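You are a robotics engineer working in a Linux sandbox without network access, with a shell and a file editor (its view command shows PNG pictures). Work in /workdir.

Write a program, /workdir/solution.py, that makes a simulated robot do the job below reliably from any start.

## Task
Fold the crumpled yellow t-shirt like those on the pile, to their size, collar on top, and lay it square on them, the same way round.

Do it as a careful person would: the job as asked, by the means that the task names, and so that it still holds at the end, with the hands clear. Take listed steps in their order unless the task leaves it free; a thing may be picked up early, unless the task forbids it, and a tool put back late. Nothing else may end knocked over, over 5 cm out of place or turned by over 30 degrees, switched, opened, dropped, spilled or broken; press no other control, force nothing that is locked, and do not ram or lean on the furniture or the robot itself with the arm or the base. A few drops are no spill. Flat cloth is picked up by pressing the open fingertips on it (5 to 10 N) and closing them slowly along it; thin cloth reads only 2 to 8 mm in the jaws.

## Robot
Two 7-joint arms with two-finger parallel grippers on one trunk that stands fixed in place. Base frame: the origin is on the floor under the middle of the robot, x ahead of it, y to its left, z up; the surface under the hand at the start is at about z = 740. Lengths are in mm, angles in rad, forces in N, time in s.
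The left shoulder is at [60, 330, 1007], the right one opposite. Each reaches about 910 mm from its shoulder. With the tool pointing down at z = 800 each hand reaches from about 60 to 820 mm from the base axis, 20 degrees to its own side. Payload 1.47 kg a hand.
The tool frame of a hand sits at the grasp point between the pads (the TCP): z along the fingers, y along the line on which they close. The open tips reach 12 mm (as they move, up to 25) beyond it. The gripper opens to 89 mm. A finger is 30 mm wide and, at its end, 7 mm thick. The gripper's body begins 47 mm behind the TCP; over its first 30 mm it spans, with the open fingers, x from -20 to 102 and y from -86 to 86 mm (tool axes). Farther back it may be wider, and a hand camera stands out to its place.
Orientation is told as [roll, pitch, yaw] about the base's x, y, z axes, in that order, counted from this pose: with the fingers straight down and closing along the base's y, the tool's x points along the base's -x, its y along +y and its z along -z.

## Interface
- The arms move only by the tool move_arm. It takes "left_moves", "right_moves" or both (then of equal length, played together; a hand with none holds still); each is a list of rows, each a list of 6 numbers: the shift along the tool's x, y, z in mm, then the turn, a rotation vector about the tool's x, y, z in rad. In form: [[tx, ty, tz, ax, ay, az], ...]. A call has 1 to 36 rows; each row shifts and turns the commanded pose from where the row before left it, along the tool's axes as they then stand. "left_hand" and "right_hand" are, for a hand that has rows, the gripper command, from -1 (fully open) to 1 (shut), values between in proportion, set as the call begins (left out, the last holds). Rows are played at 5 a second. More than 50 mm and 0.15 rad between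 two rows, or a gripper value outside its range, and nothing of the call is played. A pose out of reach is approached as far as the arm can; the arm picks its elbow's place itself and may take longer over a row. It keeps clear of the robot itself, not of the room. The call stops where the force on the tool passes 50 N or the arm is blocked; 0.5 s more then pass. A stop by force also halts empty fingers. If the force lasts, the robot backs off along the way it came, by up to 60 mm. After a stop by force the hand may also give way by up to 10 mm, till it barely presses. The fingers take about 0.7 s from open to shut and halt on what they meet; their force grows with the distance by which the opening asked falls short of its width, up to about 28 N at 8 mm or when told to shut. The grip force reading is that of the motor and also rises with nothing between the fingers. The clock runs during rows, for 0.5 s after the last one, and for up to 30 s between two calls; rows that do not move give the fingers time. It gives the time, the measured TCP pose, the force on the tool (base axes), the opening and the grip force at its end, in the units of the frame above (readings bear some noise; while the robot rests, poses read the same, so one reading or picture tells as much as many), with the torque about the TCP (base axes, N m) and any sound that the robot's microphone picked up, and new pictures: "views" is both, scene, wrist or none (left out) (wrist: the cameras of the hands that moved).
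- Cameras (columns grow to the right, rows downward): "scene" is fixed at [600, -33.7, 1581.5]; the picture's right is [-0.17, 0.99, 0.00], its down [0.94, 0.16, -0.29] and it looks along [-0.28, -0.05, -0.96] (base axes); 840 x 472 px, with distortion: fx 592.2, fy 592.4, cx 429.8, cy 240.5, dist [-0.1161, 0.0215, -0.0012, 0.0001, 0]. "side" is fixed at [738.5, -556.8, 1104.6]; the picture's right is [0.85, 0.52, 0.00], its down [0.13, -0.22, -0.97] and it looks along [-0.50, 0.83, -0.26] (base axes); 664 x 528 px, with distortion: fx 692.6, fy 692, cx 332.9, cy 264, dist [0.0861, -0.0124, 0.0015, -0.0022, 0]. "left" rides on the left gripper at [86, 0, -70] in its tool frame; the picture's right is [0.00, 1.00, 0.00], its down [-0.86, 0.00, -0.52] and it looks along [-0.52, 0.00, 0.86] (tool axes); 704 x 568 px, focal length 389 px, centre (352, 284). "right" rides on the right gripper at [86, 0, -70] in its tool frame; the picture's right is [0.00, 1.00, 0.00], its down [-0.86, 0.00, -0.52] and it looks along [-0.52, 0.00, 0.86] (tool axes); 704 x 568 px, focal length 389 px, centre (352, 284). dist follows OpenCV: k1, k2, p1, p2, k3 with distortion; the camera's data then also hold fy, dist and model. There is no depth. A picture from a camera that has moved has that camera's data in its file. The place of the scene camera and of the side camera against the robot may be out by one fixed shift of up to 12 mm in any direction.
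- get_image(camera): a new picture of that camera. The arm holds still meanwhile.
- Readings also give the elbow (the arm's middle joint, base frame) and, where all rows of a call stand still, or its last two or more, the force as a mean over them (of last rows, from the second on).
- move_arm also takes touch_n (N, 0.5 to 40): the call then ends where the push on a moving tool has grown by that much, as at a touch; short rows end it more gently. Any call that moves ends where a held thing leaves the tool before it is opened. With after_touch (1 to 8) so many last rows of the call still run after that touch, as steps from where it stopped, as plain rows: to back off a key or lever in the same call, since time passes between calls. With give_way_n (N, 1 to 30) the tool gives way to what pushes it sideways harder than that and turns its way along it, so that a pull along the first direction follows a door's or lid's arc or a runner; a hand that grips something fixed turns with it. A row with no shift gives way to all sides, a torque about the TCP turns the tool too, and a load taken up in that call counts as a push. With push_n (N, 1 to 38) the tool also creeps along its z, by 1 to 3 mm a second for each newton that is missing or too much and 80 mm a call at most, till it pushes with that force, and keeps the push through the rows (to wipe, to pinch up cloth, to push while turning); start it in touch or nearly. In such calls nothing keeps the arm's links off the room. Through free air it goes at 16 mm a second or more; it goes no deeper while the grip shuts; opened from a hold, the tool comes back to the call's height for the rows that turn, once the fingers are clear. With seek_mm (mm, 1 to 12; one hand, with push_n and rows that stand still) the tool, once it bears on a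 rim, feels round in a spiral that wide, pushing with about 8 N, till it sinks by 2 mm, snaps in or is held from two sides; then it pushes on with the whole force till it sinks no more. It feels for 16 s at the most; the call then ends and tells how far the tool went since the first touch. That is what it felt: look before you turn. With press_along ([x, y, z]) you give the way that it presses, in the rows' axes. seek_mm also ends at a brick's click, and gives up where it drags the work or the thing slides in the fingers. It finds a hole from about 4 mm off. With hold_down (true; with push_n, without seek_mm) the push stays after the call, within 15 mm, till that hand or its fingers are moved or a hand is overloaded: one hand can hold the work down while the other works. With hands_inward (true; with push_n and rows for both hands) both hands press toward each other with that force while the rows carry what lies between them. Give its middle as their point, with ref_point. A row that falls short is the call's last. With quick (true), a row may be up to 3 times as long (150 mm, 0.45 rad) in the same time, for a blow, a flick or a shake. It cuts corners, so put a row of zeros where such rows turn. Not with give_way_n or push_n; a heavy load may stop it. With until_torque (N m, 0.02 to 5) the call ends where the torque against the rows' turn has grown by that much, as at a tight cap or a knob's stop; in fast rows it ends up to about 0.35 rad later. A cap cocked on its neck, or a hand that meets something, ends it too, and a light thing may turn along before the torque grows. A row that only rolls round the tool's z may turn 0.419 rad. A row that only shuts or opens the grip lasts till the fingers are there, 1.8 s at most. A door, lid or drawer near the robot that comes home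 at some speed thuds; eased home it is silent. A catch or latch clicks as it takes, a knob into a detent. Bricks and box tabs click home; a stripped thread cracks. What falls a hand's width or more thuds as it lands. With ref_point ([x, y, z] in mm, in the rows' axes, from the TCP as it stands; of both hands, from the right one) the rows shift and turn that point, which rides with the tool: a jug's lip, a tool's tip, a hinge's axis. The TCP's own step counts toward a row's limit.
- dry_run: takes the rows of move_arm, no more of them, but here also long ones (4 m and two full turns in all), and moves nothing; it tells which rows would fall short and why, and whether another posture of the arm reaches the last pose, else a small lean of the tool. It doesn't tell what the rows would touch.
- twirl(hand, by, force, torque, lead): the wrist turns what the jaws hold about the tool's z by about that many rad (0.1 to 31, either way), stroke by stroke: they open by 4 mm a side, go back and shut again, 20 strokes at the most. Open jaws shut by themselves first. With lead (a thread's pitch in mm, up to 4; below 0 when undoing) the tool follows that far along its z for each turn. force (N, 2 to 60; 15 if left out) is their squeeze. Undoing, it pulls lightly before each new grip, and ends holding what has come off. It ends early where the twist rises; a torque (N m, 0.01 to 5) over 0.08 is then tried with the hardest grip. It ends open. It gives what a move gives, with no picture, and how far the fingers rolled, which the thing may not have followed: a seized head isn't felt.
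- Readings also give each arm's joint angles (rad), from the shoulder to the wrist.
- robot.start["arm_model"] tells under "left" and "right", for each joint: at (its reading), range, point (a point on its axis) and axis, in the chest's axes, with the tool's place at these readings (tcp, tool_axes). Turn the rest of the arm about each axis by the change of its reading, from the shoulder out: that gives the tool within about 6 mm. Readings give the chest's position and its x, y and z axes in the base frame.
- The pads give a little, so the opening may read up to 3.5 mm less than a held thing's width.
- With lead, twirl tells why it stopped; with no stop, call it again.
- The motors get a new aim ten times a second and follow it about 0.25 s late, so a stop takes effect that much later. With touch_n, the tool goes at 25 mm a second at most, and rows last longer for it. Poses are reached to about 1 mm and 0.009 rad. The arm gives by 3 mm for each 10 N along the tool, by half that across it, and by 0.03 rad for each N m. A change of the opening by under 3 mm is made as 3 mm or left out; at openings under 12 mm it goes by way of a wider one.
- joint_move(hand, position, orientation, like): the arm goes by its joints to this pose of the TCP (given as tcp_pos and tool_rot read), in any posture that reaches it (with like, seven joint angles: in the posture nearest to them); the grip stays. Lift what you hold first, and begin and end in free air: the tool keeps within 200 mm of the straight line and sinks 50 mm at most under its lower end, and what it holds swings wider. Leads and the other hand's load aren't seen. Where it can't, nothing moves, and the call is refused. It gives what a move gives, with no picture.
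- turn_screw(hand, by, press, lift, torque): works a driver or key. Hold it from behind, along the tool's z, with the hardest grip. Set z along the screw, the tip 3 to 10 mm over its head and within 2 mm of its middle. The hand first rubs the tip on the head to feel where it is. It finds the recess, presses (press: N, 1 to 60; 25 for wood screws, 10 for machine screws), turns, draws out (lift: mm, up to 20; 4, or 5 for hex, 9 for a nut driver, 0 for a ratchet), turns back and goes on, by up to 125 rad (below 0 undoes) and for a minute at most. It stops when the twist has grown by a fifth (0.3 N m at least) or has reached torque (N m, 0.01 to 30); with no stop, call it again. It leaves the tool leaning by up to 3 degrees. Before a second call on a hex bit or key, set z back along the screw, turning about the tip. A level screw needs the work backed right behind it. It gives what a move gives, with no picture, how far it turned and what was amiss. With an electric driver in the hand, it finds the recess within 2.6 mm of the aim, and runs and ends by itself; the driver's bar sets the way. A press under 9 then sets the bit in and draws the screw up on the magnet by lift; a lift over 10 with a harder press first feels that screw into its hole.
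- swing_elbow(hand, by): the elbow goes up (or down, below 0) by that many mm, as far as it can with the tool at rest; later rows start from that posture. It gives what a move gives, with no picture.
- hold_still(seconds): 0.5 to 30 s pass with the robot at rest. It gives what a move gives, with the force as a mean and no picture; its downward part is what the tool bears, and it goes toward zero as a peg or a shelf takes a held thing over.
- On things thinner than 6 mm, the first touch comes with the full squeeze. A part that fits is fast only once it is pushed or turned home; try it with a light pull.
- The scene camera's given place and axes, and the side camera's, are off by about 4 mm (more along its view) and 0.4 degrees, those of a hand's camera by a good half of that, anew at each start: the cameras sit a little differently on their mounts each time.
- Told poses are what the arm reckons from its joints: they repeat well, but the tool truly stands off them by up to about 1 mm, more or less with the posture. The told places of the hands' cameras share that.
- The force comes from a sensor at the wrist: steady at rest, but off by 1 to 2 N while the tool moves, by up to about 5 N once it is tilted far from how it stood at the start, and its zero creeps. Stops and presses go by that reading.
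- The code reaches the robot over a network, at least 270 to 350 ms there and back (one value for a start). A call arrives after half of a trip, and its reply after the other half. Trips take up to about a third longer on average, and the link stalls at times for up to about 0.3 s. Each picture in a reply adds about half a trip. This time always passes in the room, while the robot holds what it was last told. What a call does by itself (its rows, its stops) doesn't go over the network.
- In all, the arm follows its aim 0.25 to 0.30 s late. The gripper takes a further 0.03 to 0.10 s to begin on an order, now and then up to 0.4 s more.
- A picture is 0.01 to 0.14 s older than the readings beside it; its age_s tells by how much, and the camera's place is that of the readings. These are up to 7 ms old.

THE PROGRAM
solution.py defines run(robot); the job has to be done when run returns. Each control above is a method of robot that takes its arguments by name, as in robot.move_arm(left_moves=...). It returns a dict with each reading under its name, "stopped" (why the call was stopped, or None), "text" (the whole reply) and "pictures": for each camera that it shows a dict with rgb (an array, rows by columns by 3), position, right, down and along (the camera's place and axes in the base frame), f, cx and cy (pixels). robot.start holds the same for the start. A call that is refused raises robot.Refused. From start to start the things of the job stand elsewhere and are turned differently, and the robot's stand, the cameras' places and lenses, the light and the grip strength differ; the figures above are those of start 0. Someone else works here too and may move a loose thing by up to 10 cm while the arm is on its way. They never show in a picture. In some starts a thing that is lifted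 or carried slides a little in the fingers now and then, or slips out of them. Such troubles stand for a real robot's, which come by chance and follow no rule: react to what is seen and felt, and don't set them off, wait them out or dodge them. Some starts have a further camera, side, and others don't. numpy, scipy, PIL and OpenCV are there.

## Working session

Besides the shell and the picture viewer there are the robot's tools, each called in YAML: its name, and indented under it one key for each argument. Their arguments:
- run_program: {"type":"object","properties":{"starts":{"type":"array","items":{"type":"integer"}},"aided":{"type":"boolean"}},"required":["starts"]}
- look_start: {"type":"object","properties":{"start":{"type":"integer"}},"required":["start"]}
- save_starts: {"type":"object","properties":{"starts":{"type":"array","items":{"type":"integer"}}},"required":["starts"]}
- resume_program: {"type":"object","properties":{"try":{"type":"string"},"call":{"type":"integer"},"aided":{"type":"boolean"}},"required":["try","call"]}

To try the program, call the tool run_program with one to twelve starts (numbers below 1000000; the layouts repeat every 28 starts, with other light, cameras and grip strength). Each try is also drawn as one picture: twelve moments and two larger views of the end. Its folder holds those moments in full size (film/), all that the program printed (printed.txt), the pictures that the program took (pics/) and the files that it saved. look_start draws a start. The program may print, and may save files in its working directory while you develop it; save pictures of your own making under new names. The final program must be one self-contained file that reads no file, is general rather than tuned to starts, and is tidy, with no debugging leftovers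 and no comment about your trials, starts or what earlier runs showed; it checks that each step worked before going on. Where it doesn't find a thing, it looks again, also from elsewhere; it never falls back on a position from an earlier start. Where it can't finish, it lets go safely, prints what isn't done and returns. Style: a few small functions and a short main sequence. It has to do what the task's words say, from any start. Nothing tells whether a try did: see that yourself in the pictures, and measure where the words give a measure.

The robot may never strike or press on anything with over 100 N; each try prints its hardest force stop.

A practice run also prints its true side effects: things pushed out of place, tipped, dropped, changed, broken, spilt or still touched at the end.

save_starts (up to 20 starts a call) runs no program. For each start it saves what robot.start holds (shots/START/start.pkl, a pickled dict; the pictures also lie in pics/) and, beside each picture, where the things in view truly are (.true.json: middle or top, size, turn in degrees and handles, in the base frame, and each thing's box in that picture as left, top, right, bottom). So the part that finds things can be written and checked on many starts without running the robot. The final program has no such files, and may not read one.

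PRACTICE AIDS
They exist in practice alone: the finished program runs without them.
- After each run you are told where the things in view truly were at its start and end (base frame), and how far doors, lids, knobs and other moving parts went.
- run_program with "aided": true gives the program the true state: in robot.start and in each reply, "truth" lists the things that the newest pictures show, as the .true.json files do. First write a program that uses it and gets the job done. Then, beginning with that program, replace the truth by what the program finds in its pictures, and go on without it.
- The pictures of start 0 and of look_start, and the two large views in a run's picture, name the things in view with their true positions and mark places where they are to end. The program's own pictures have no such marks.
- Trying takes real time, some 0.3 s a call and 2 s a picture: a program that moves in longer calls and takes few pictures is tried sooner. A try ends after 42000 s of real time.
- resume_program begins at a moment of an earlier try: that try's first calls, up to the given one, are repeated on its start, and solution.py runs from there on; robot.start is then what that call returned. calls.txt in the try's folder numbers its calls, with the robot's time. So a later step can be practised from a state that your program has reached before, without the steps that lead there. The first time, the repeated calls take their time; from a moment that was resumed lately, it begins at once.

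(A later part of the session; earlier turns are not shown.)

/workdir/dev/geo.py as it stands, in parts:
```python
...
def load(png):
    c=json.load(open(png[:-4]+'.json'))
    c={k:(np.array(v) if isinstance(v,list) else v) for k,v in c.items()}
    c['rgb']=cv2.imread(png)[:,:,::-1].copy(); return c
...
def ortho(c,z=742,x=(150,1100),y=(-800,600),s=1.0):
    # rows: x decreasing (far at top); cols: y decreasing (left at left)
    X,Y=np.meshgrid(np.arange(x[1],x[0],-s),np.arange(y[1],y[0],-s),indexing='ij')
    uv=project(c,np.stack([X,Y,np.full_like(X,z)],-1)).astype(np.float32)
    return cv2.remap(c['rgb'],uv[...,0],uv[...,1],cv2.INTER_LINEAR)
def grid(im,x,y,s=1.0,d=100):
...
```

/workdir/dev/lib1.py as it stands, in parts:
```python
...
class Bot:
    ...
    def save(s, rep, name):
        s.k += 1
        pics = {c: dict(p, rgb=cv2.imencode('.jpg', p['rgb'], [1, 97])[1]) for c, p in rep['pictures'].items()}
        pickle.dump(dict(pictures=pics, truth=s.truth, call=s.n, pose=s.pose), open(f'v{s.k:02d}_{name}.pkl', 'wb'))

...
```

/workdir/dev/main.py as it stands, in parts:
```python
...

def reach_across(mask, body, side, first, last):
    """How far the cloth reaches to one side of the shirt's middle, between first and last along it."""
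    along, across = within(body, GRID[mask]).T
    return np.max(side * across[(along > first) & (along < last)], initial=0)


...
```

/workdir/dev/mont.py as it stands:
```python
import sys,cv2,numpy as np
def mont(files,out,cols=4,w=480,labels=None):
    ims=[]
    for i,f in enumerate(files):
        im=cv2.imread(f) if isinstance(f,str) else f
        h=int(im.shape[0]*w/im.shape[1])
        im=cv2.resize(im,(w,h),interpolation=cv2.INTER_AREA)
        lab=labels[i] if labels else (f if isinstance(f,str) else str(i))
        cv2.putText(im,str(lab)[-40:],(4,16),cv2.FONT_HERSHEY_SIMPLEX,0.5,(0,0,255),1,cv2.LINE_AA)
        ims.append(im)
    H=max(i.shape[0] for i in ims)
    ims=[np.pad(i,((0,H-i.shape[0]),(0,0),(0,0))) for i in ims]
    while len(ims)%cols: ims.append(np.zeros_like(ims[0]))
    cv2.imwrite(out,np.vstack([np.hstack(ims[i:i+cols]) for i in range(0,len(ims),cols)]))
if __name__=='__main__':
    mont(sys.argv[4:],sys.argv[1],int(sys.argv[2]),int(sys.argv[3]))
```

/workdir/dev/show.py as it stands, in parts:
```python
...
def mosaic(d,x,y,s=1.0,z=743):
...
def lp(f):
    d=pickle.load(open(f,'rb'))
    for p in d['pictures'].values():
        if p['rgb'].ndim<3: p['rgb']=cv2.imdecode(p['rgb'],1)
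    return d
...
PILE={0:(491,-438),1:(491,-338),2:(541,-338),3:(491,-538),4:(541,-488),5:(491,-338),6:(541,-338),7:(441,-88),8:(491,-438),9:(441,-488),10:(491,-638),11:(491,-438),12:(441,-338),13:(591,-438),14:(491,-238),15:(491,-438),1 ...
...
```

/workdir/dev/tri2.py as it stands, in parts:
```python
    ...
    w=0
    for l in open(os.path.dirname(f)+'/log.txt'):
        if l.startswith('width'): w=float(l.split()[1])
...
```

```bash
cd /workdir; cp solution.py dev/final_038.py; ls runs/038_start31275 runs/038_start31275/pics | head -80 | tr '\n' ' '; cat $(ls runs/038_start31275/pics/*.json | tail -1) | head -c 800; tail -5 runs/038_start31275/calls.txt | cut -c1-300; cat dev/size.py; cat dev/geo.py | head -30
```

```text
runs/038_start31275: calls.txt film film.png pics printed.txt solution.py  runs/038_start31275/pics: 000_left.json 000_left.png 000_right.json 000_right.png 000_scene.json 000_scene.png 000_side.json 000_side.png 002_left.json 002_left.png 003_right.json 003_right.png 006_left.json 006_left.png 007_right.json 007_right.png 020_right.json 020_right.png 040_left.json 040_left.png 041_right.json 041_right.png 058_left.json 058_left.png 059_right.json 059_right.png 073_left.json 073_left.png 080_left.json 080_left.png 081_right.json 081_right.png 093_left.json 093_left.png 094_right.json 094_right.png 114_left.json 114_left.png 115_right.json 115_right.png 125_left.json 125_left.png 126_right.json 126_right.png 139_right.json 139_right.png 148_right.json 148_right.png 150_left.json 150_left.png 151_right.json 151_right.png 170_right.json 170_right.png 198_right.json 198_right.png {"position": [583.0, -277.9, 1299.4], "right": [0.9952, 0.0017, 0.0983], "down": [-0.0205, -0.9744, 0.2237], "along": [0.0963, -0.2246, -0.9697], "f": 389.2, "cx": 352.0,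 "cy": 284.0, "age_s": 0.035}158 378.9 s move_arm
159 380.2 s move_arm
160 382.5 s move_arm
161 388.4 s move_arm
162 388.8 s get_image
import sys,glob,re,os
sys.path.insert(0,'/workdir/dev')
import numpy as np
from show import lp
src=''.join(l for l in open('/workdir/dev/main.py') if not l.rstrip().endswith('#DEV'))
M={}; exec(src,M); globals().update({k:v for k,v in M.items() if not k.startswith('__')})
for d in sorted(sum([glob.glob(f'/workdir/runs/{r}_*') for r in sys.argv[1:]],[])):
    fs=glob.glob(d+'/v*_final.pkl')
    if not fs: continue
    a=lp(fs[0]); t=a['truth']['yellow']
    if t['centre'][2]<780: continue
    P=a['truth']['teal']; fr=np.array([*P['centre'][:2],np.radians(P['yaw']+90)])
    try: m=patch(list(a['pictures'].values()),'shirt',53)
    except Setback: continue
    q=within(fr,GRID[m]); C=within(fr,np.array(t['corners'])[:,:2]); r=cv2.minAreaRect(np.float32(q))
    w=[np.ptp(q[abs(q[:,0]-u)<6,1]) for u in(-85,0,70)]
    print(d[-12:].replace('start',''),'x %4d %4d y %4d %4d'%(q[:,0].min(),q[:,0].max(),q[:,1].min(),q[:,1].max()),'rect %d x %d fill %.2f'%(*sorted(r[1]),len(q)*4/np.prod(r[1])),'ang %4.1f'%((r[2]+45)%90-45),'w',np.round(w).astype(int).tolist(),'corners',C.round().astype(int).tolist(),'neck',within(fr,np.array(t['neck'][:2])).round().astype(int).tolist(),'top',t['top_z'])
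import numpy as np, cv2, json, pickle
def load(png):
    c=json.load(open(png[:-4]+'.json'))
    c={k:(np.array(v) if isinstance(v,list) else v) for k,v in c.items()}
    c['rgb']=cv2.imread(png)[:,:,::-1].copy(); return c
def project(c,P):
    d=np.asarray(P,float)-c['position']; z=d@c['along']
    zz=np.where(z>1,z,np.nan)
    x=d@c['right']/zz; y=d@c['down']/zz
    if 'dist' in c:
        k1,k2,p1,p2,k3=c['dist']; r=x*x+y*y; g=1+k1*r+k2*r*r+k3*r**3
        g=np.where(r<1.2,g,np.nan)
        x,y=x*g+2*p1*x*y+p2*(r+2*x*x), y*g+p1*(r+2*y*y)+2*p2*x*y
    return np.nan_to_num(np.stack([c['cx']+c['f']*x,c['cy']+c.get('fy',c['f'])*y],-1),nan=-99)
def ortho(c,z=742,x=(150,1100),y=(-800,600),s=1.0):
    # rows: x decreasing (far at top); cols: y decreasing (left at left)
    X,Y=np.meshgrid(np.arange(x[1],x[0],-s),np.arange(y[1],y[0],-s),indexing='ij')
    uv=project(c,np.stack([X,Y,np.full_like(X,z)],-1)).astype(np.float32)
    return cv2.remap(c['rgb'],uv[...,0],uv[...,1],cv2.INTER_LINEAR)
def grid(im,x,y,s=1.0,d=100):
    im=im.copy()
    for v in range(int(np.ceil(x[0]/d))*d,int(x[1]),d):
        r=int((x[1]-v)/s); cv2.line(im,(0,r),(12,r),(255,0,0),1); cv2.putText(im,str(v),(14,r+4),0,0.4,(255,0,0),1)
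        for w in range(int(np.ceil(y[0]/d))*d,int(y[1]),d): cv2.circle(im,(int((y[1]-w)/s),r),1,(255,0,0),-1)
    for w in range(int(np.ceil(y[0]/d))*d,int(y[1]),d):
        c=int((y[1]-w)/s); cv2.line(im,(c,0),(c,12),(255,0,0),1); cv2.putText(im,str(w),(c-12,24),0,0.4,(255,0,0),1)
    return im
```

```bash
cd /workdir; cat > dev/judge.py <<'E'
# judge.py RUN start:x,y,yaw ...  (true end place of the teal shirt where it was slid) -> /tmp/f.png + measures, for unaided runs
import sys,glob
sys.path.insert(0,'/workdir/dev')
from show import *
M={}; exec(''.join(l for l in open('/workdir/dev/main.py') if not l.rstrip().endswith('#DEV')),M)
moved={int(a.split(':')[0]):eval(a.split(':')[1]) for a in sys.argv[2:]}; ims=[];names=[]
for d in sorted(glob.glob(f'/workdir/runs/{sys.argv[1]}_*')):
    st=int(d.split('start')[1]); px,py,yaw=moved.get(st,(*PILE[st%28],-89)); fr=np.array([px,py,np.radians(yaw+90)])
    p=load(sorted(glob.glob(d+'/pics/*_right.png'))[-1])
    q=M['within'](fr,M['GRID'][M['patch']([p],'shirt',53)]); r=cv2.minAreaRect(np.float32(q))
    out=np.r_[-q.min(0),q.max(0)]; bulk=np.r_[-np.percentile(q,3,0),np.percentile(q,97,0)]; half=np.array([122,107.5]*2)
    print(st,'L%d'%(st%28),'edges(near,right,far,left)',(out-half).round().astype(int),'size %d x %d fill %.2f ang %.1f'%(*sorted(r[1]),len(q)*4/np.prod(r[1]),(r[2]+45)%90-45),'stick',(out-bulk-.06*half).round().astype(int))
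    x=(px-170,px+170); y=(py-170,py+170); s=340/380
    im=ortho(p,793,x,y,s); im=np.clip(im*(212/np.percentile(im[...,0],97)),0,255).astype(np.uint8)
    c=M['place'](fr,[(122,107.5),(122,-107.5),(-122,-107.5),(-122,107.5)])
    cv2.polylines(im,[np.int32([((y[1]-b)/s,(x[1]-a)/s) for a,b in c])],True,(255,0,0),1)
    ims.append(im[:,:,::-1].copy()); names.append(f'{st} L{st%28}')
mont(ims,'/tmp/f.png',4,380,names)
E
python3 dev/judge.py 038 320856:553,-497,-87 282645:599,-440,-87 260494:507,-634,-86 31275:645,-284,-87 332358:604,-439,-86 270657:446,-490,-88 37769:497,-439,-88
```

```text
160016 L24 edges(near,right,far,left) [-3 -4  6  5] size 213 x 247 fill 0.92 ang -1.0 stick [4 6 7 2]
260494 L10 edges(near,right,far,left) [10 -1  3  4] size 219 x 250 fill 0.88 ang -4.0 stick [ 5  6 17  5]
270657 L9 edges(near,right,far,left) [ 7  6  2 -6] size 212 x 253 fill 0.92 ang -2.0 stick [4 7 8 3]
282645 L13 edges(near,right,far,left) [-4  0  6 -2] size 207 x 245 fill 0.92 ang -3.0 stick [4 5 5 8]
31275 L27 edges(near,right,far,left) [ 3 -3  3 11] size 220 x 246 fill 0.93 ang 2.3 stick [3 5 7 6]
320856 L4 edges(near,right,far,left) [  7   2  -6 -13] size 200 x 244 fill 0.91 ang -3.0 stick [4 7 9 3]
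332358 L26 edges(near,right,far,left) [ 0  8  3 -3] size 216 x 241 fill 0.92 ang -5.0 stick [ 5 10  9  2]
333486 L6 edges(near,right,far,left) [ 1  4  0 -2] size 216 x 245 fill 0.92 ang -1.0 stick [3 9 5 2]
37769 L25 edges(near,right,far,left) [ 0 -6  7 10] size 220 x 247 fill 0.90 ang 3.4 stick [ 4  4 10  7]
412340 L12 edges(near,right,far,left) [ 0 -4  0  4] size 214 x 241 fill 0.93 ang -2.1 stick [3 6 7 2]
423405 L17 edges(near,right,far,left) [ 3  2 -4 -4] size 212 x 243 fill 0.91 ang 0.1 stick [2 7 7 4]
844258 L2 edges(near,right,far,left) [  8 -11  -4   4] size 207 x 245 fill 0.93 ang -1.0 stick [ 3  2 10  3]
```

View /tmp/f.png

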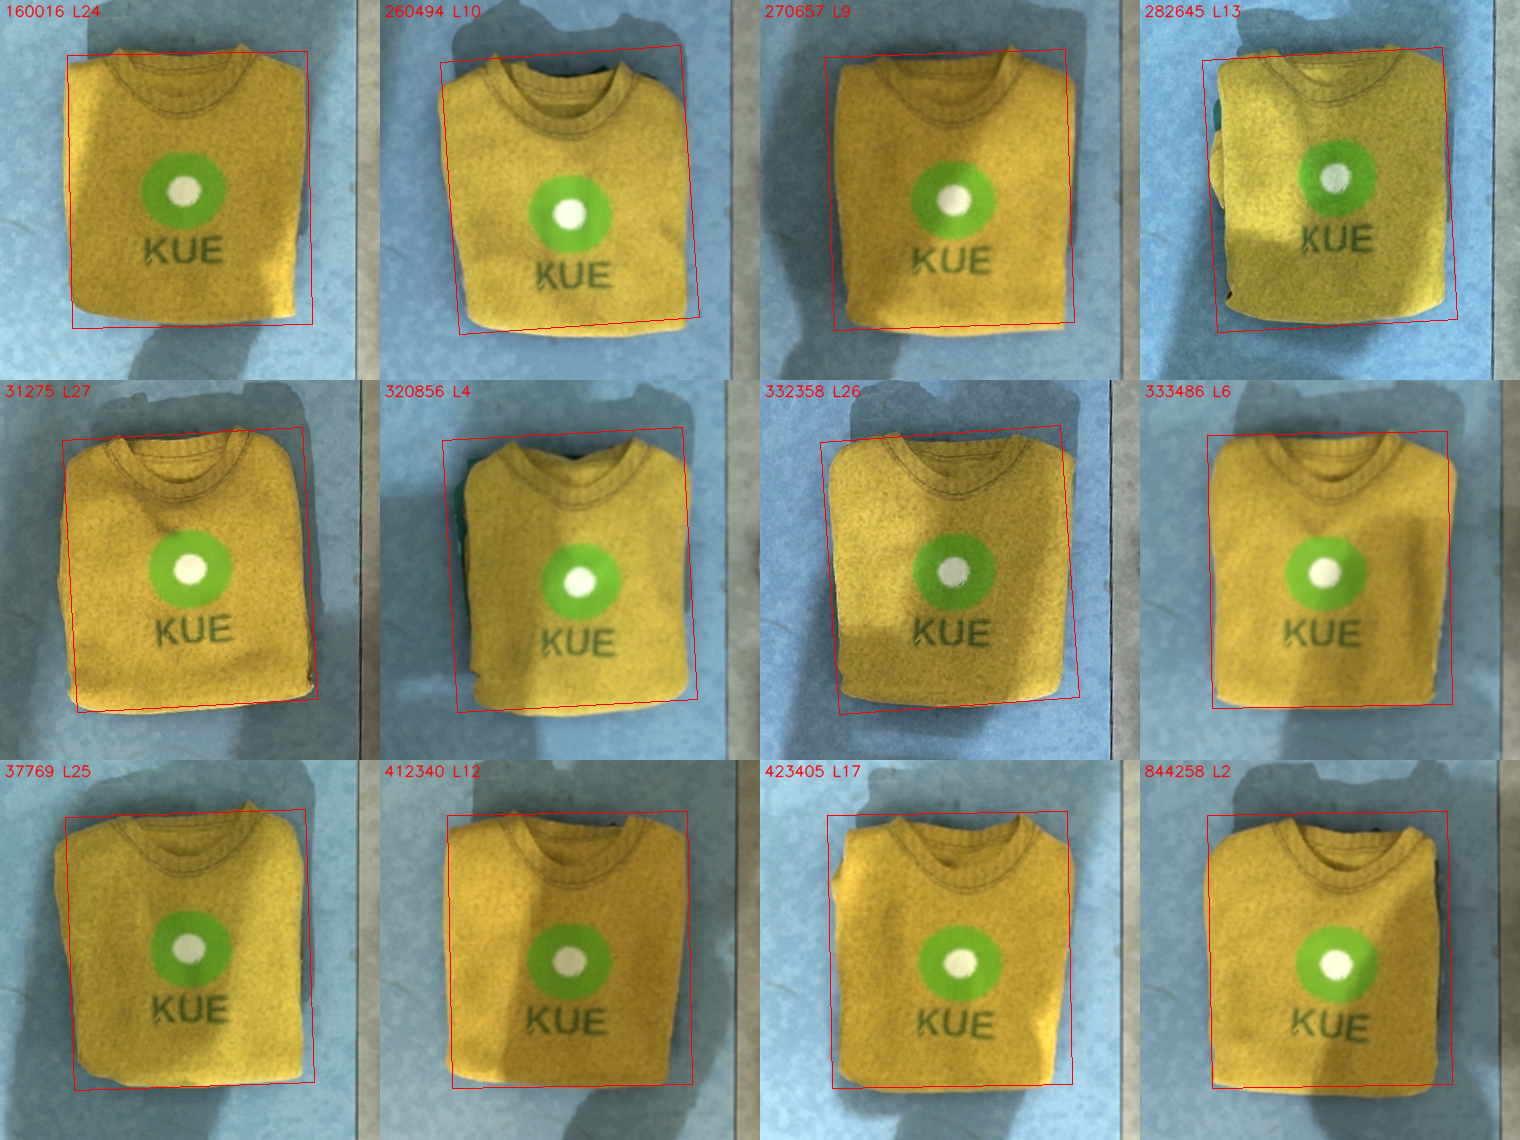

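```bash
cd /workdir; cat > dev/pairs.py <<'E'
# pairs.py RUNDIR first last : ortho mosaics of the program's own looks in an unaided run -> /tmp/q.png
import sys,glob
sys.path.insert(0,'/workdir/dev')
from show import *
ims=[];names=[]
for d,a,b in zip(*[iter(sys.argv[1:])]*3):
    fs=[f for f in sorted(glob.glob(d+'/pics/*.png')) if '000_' not in f]; looks=[]
    for f in fs:
        n,c=os.path.basename(f)[:-4].split('_')
        if looks and int(n)==looks[-1][0]+1 and c=='right': looks[-1][1][c]=f
        else: looks.append((int(n),{c:f}))
    st=int(d.split('start')[1]); px,py=PILE[st%28]; x=(px-290,px+330); y=(py-130,py+760)
    for n,l in looks[int(a):int(b)]:
        im=mosaic({'pictures':{c:load(f) for c,f in l.items()}},x,y,2.0); im=np.clip(im*(212/np.percentile(im[...,0],97)),0,255).astype(np.uint8)
        ims.append(grid(im,x,y,2.0)[:,:,::-1].copy()); names.append(f'{st} {n}')
mont(ims,'/tmp/q.png',4,420,names)
E
python3 dev/pairs.py runs/038_start844258 2 22 runs/038_start332358 2 6
```

```text
(no output)
```

View /tmp/q.png

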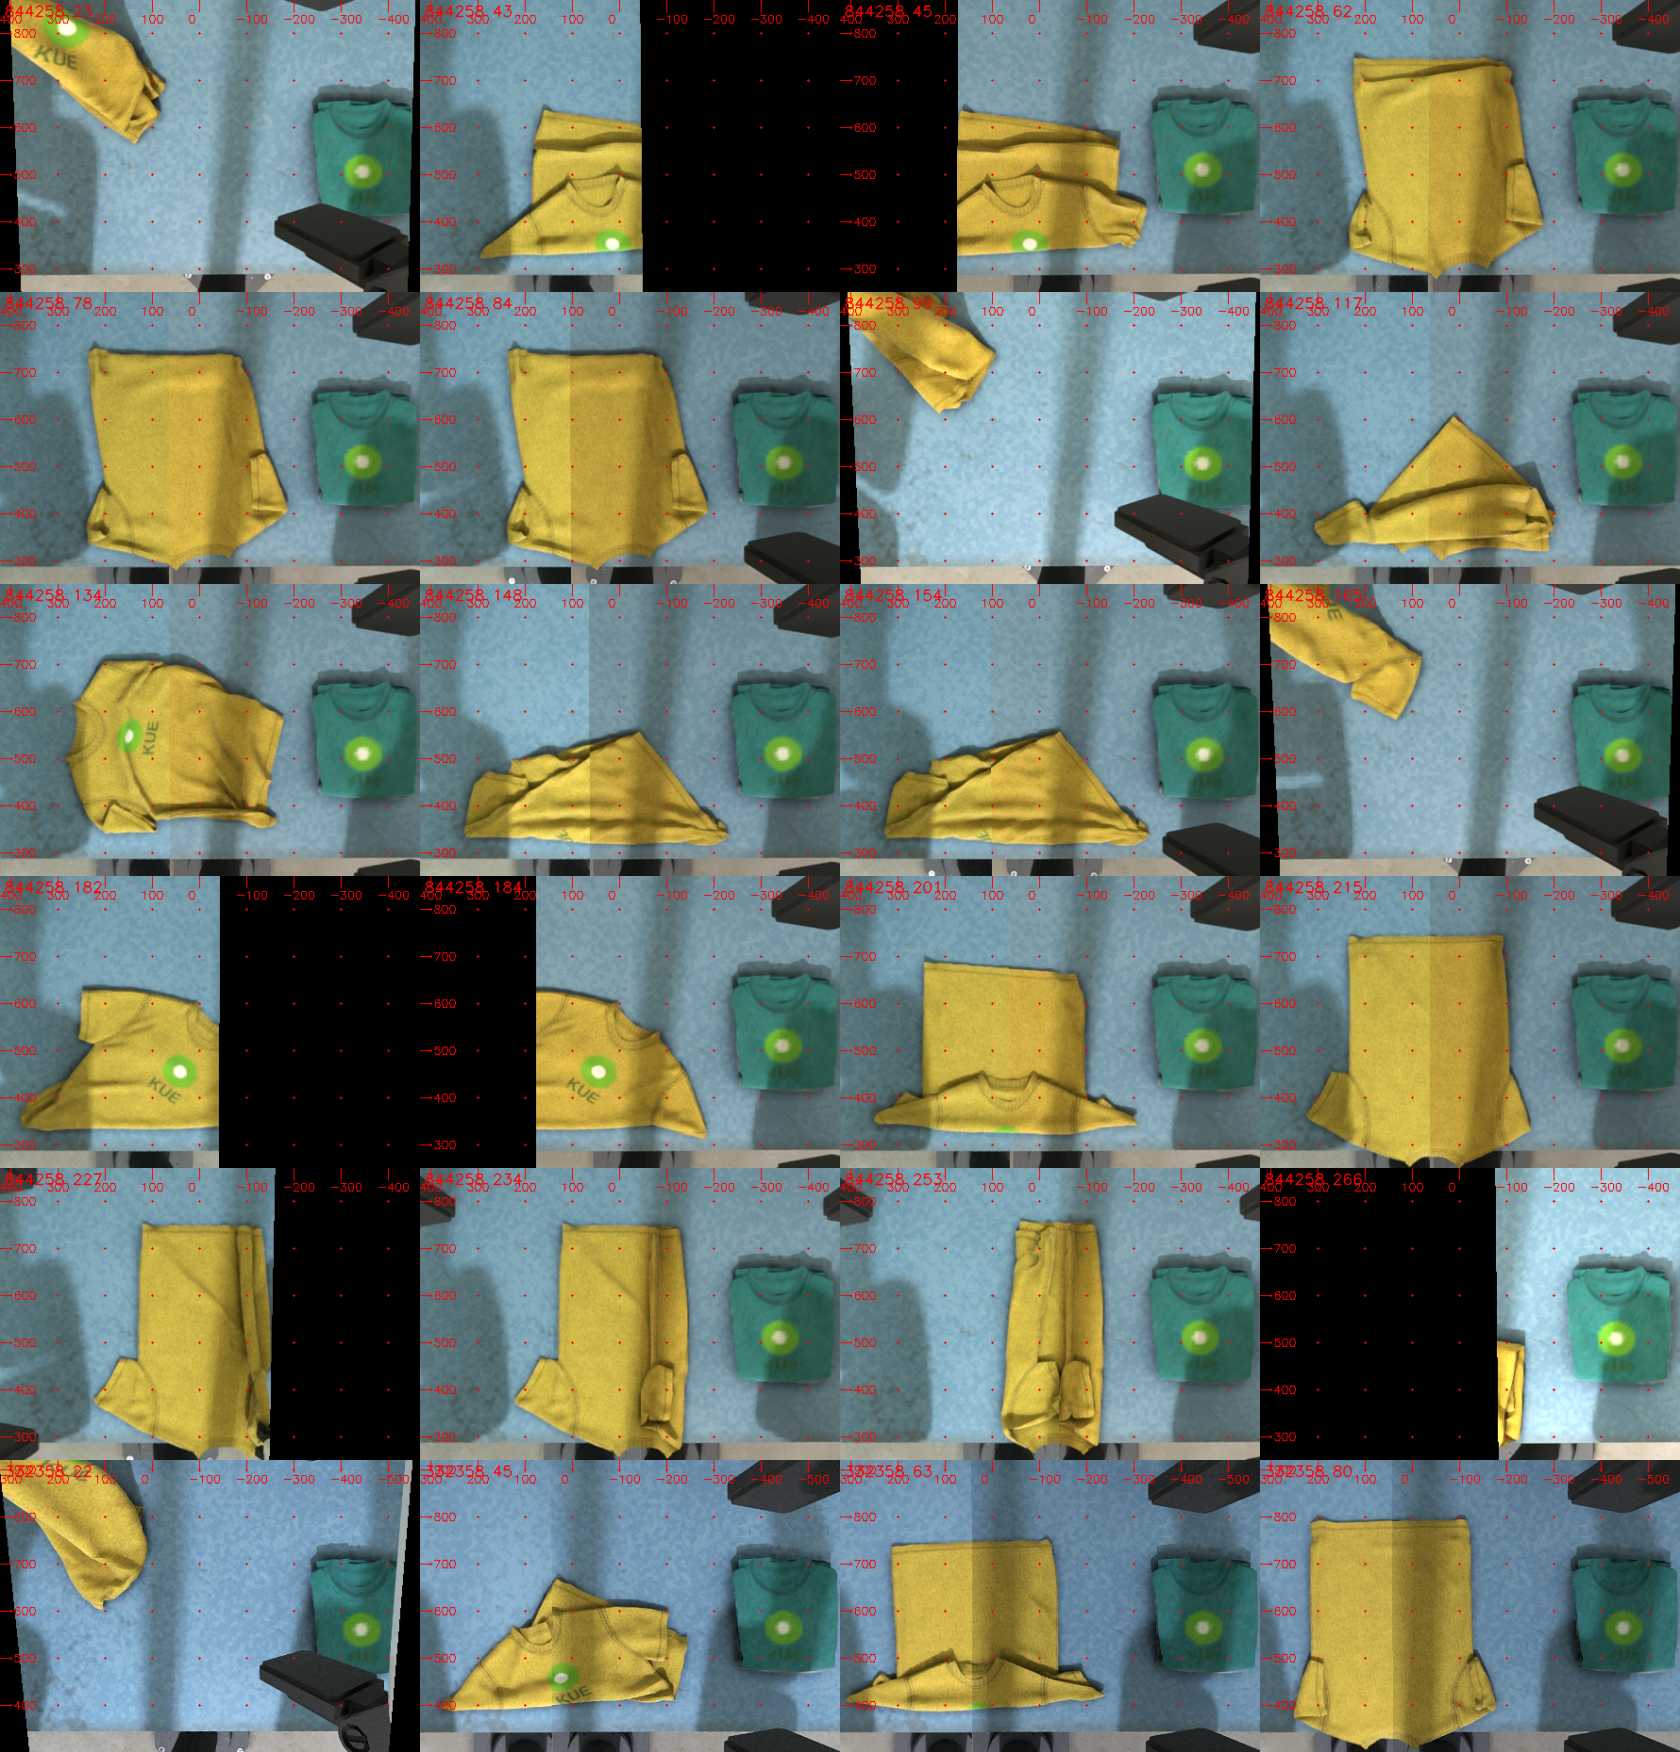

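```bash
cd /workdir; cat > dev/centre.py <<'E'
import sys,glob,re
sys.path.insert(0,'/workdir/dev')
from show import *
rows=[]
for d in sorted(sum([glob.glob(f'/workdir/runs/{r}_*') for r in sys.argv[1:]],[])):
    fs=glob.glob(d+'/v*_final.pkl'); L=open(d+'/log.txt').read().split('\n')
    if not fs: continue
    t=lp(fs[0])['truth']['yellow']
    if t['centre'][2]<780: continue
    k=max(i for i,l in enumerate(L) if l.startswith('tops')); L=L[k:]
    B=[eval(l[5:l.index(']')+1]) for l in L if l.startswith('body')]
    lag=[float(l.split()[1]) for l in L if l.startswith('lag')] or [np.nan]
    R=[eval(l[6:]) for l in L if l.startswith('reach')]
    s=lp(sorted(glob.glob(d+'/v*_survey.pkl'))[-1]); 
    M={}; exec(''.join(l for l in open('/workdir/dev/main.py') if not l.rstrip().endswith('#DEV')),M)
    st=int(d.split('start')[1]); m=M['patch'](list(s['pictures'].values()),'shirt',4,M['GRID'][...,1]>PILE[st%28][1]-200)
    first=-1 if B[0][1]>-10 else 1
    sl=[M['reach_across'](m,np.array(B[0]),q,0,280) for q in (first,-first)]
    f=lp(fs[0]); mm=M['patch'](list(f['pictures'].values()),'shirt',58); P=M['GRID'][mm]
    c,sz,a=cv2.minAreaRect(P); fr=np.array([*c,M['nearest'](np.radians(a),0,np.pi/2)])
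    n=M['within'](fr,np.array(t['neck'][:2])); pr=M['within'](fr,M['GRID'][M['colours'](list(f['pictures'].values())[0],72)['print']&mm].mean(0))
    rows.append((st,st%28,first,first*(B[-1][1]-B[0][1]),lag[0],*sl,np.mean(R[0][:3]),np.mean(R[-1][:3]),n[1],pr[1],min(sz)))
rows.sort(key=lambda r:r[3])
print('start L first drag lag sl1 sl2 r1 r2 neck print width')
for r in rows: print(*['%4.0f'%v for v in r])
np.save('/tmp/rows.npy',rows)
E
python3 dev/centre.py 033 034 036
```

```text
start L first drag lag sl1 sl2 r1 r2 neck print width
 451    3   -1   17   24  246  212  110  107   -6   -3  216
 527   23   -1   21   25  262  217  112  114   -8   -9  216
 471   23   -1   24   21  202  220  105  110  -15  -12  206
 459   11   -1   25   43  239  271  122  100   -4   -4  222
 507    3   -1   37    7  224  211  102  111  -14  -12  204
 485    9   -1   41   21  258  268  112  105   -4   -3  218
 519   15   -1   47   25  229  216  118  102   -1    2  213
 448    0   -1   51   21  255  218  112  108   -1    1  212
 530   26   -1   51   25  252  212  116  117   -5   -1  210
 531   27   -1   51   31  257  230  116  111   -7  -12  227
 452    4   -1   53   17  201  226  110  107  -10   -6  204
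 461   13   -1   53   26  256  204  116  106   -1   -4  210
 521   17   -1   54   15  266  270  116  104    7   -2  210
 492   16   -1   58   21  254  198  116  102   -8   -0  208
 514   10    1   60   26  212  264  122   85  -16   -8  209
 484    8   -1   64   21  261  275  112  110    1   -4  210
 528   24   -1   68   10  265  267  113  103    3    4  206
 524   20   -1   69   15  258  210  114  110   -2   -1  219
 481    5   -1   71   20  253  219  112  106  -10   -7  222
 522   18    1   71   24  207  275  117  107    1   -2  216
 477    1   -1   72   18  257  224  116  106   -7   -1  216
 478    2   -1   73   21  233  266  113  100   -2    1  202
 384   20   -1   73    9  265  213  107  114  -12   -7  208
 529   25   -1   74    4  221  211  112  110  -12   -6  209
 455    7   -1   83   18  253  237  117   96    8    3  208
 475   27   -1   83   19  267  213  119  104  -12   -8  216
 490   14   -1   87   10  218  258  109  107  -22  -11  203
 498   22   -1   87   14  260  262  111  108   -0    6  211
 494   18    1   88   17  221  231  115  100   -3   -3  214
 488   12   -1   91   10  262  264  110  109   -6   -8  219
 511    7   -1   94    8  261  211  112  108    6    0  212
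 497   21   -1   95   13  265  267  112  104    4   -0  202
 486   10    1   95   18  209  213  113  101    0   -5  215
 454    6   -1  108    0  218  258   96  113  -19  -11  200
```

```bash
cd /workdir; cmp solution.py dev/final_038.py && echo same; wc solution.py; ls
```

```text
same
  746  4858 36348 solution.py
__pycache__
dev
pics
runs
shots
solution.py
start0
```

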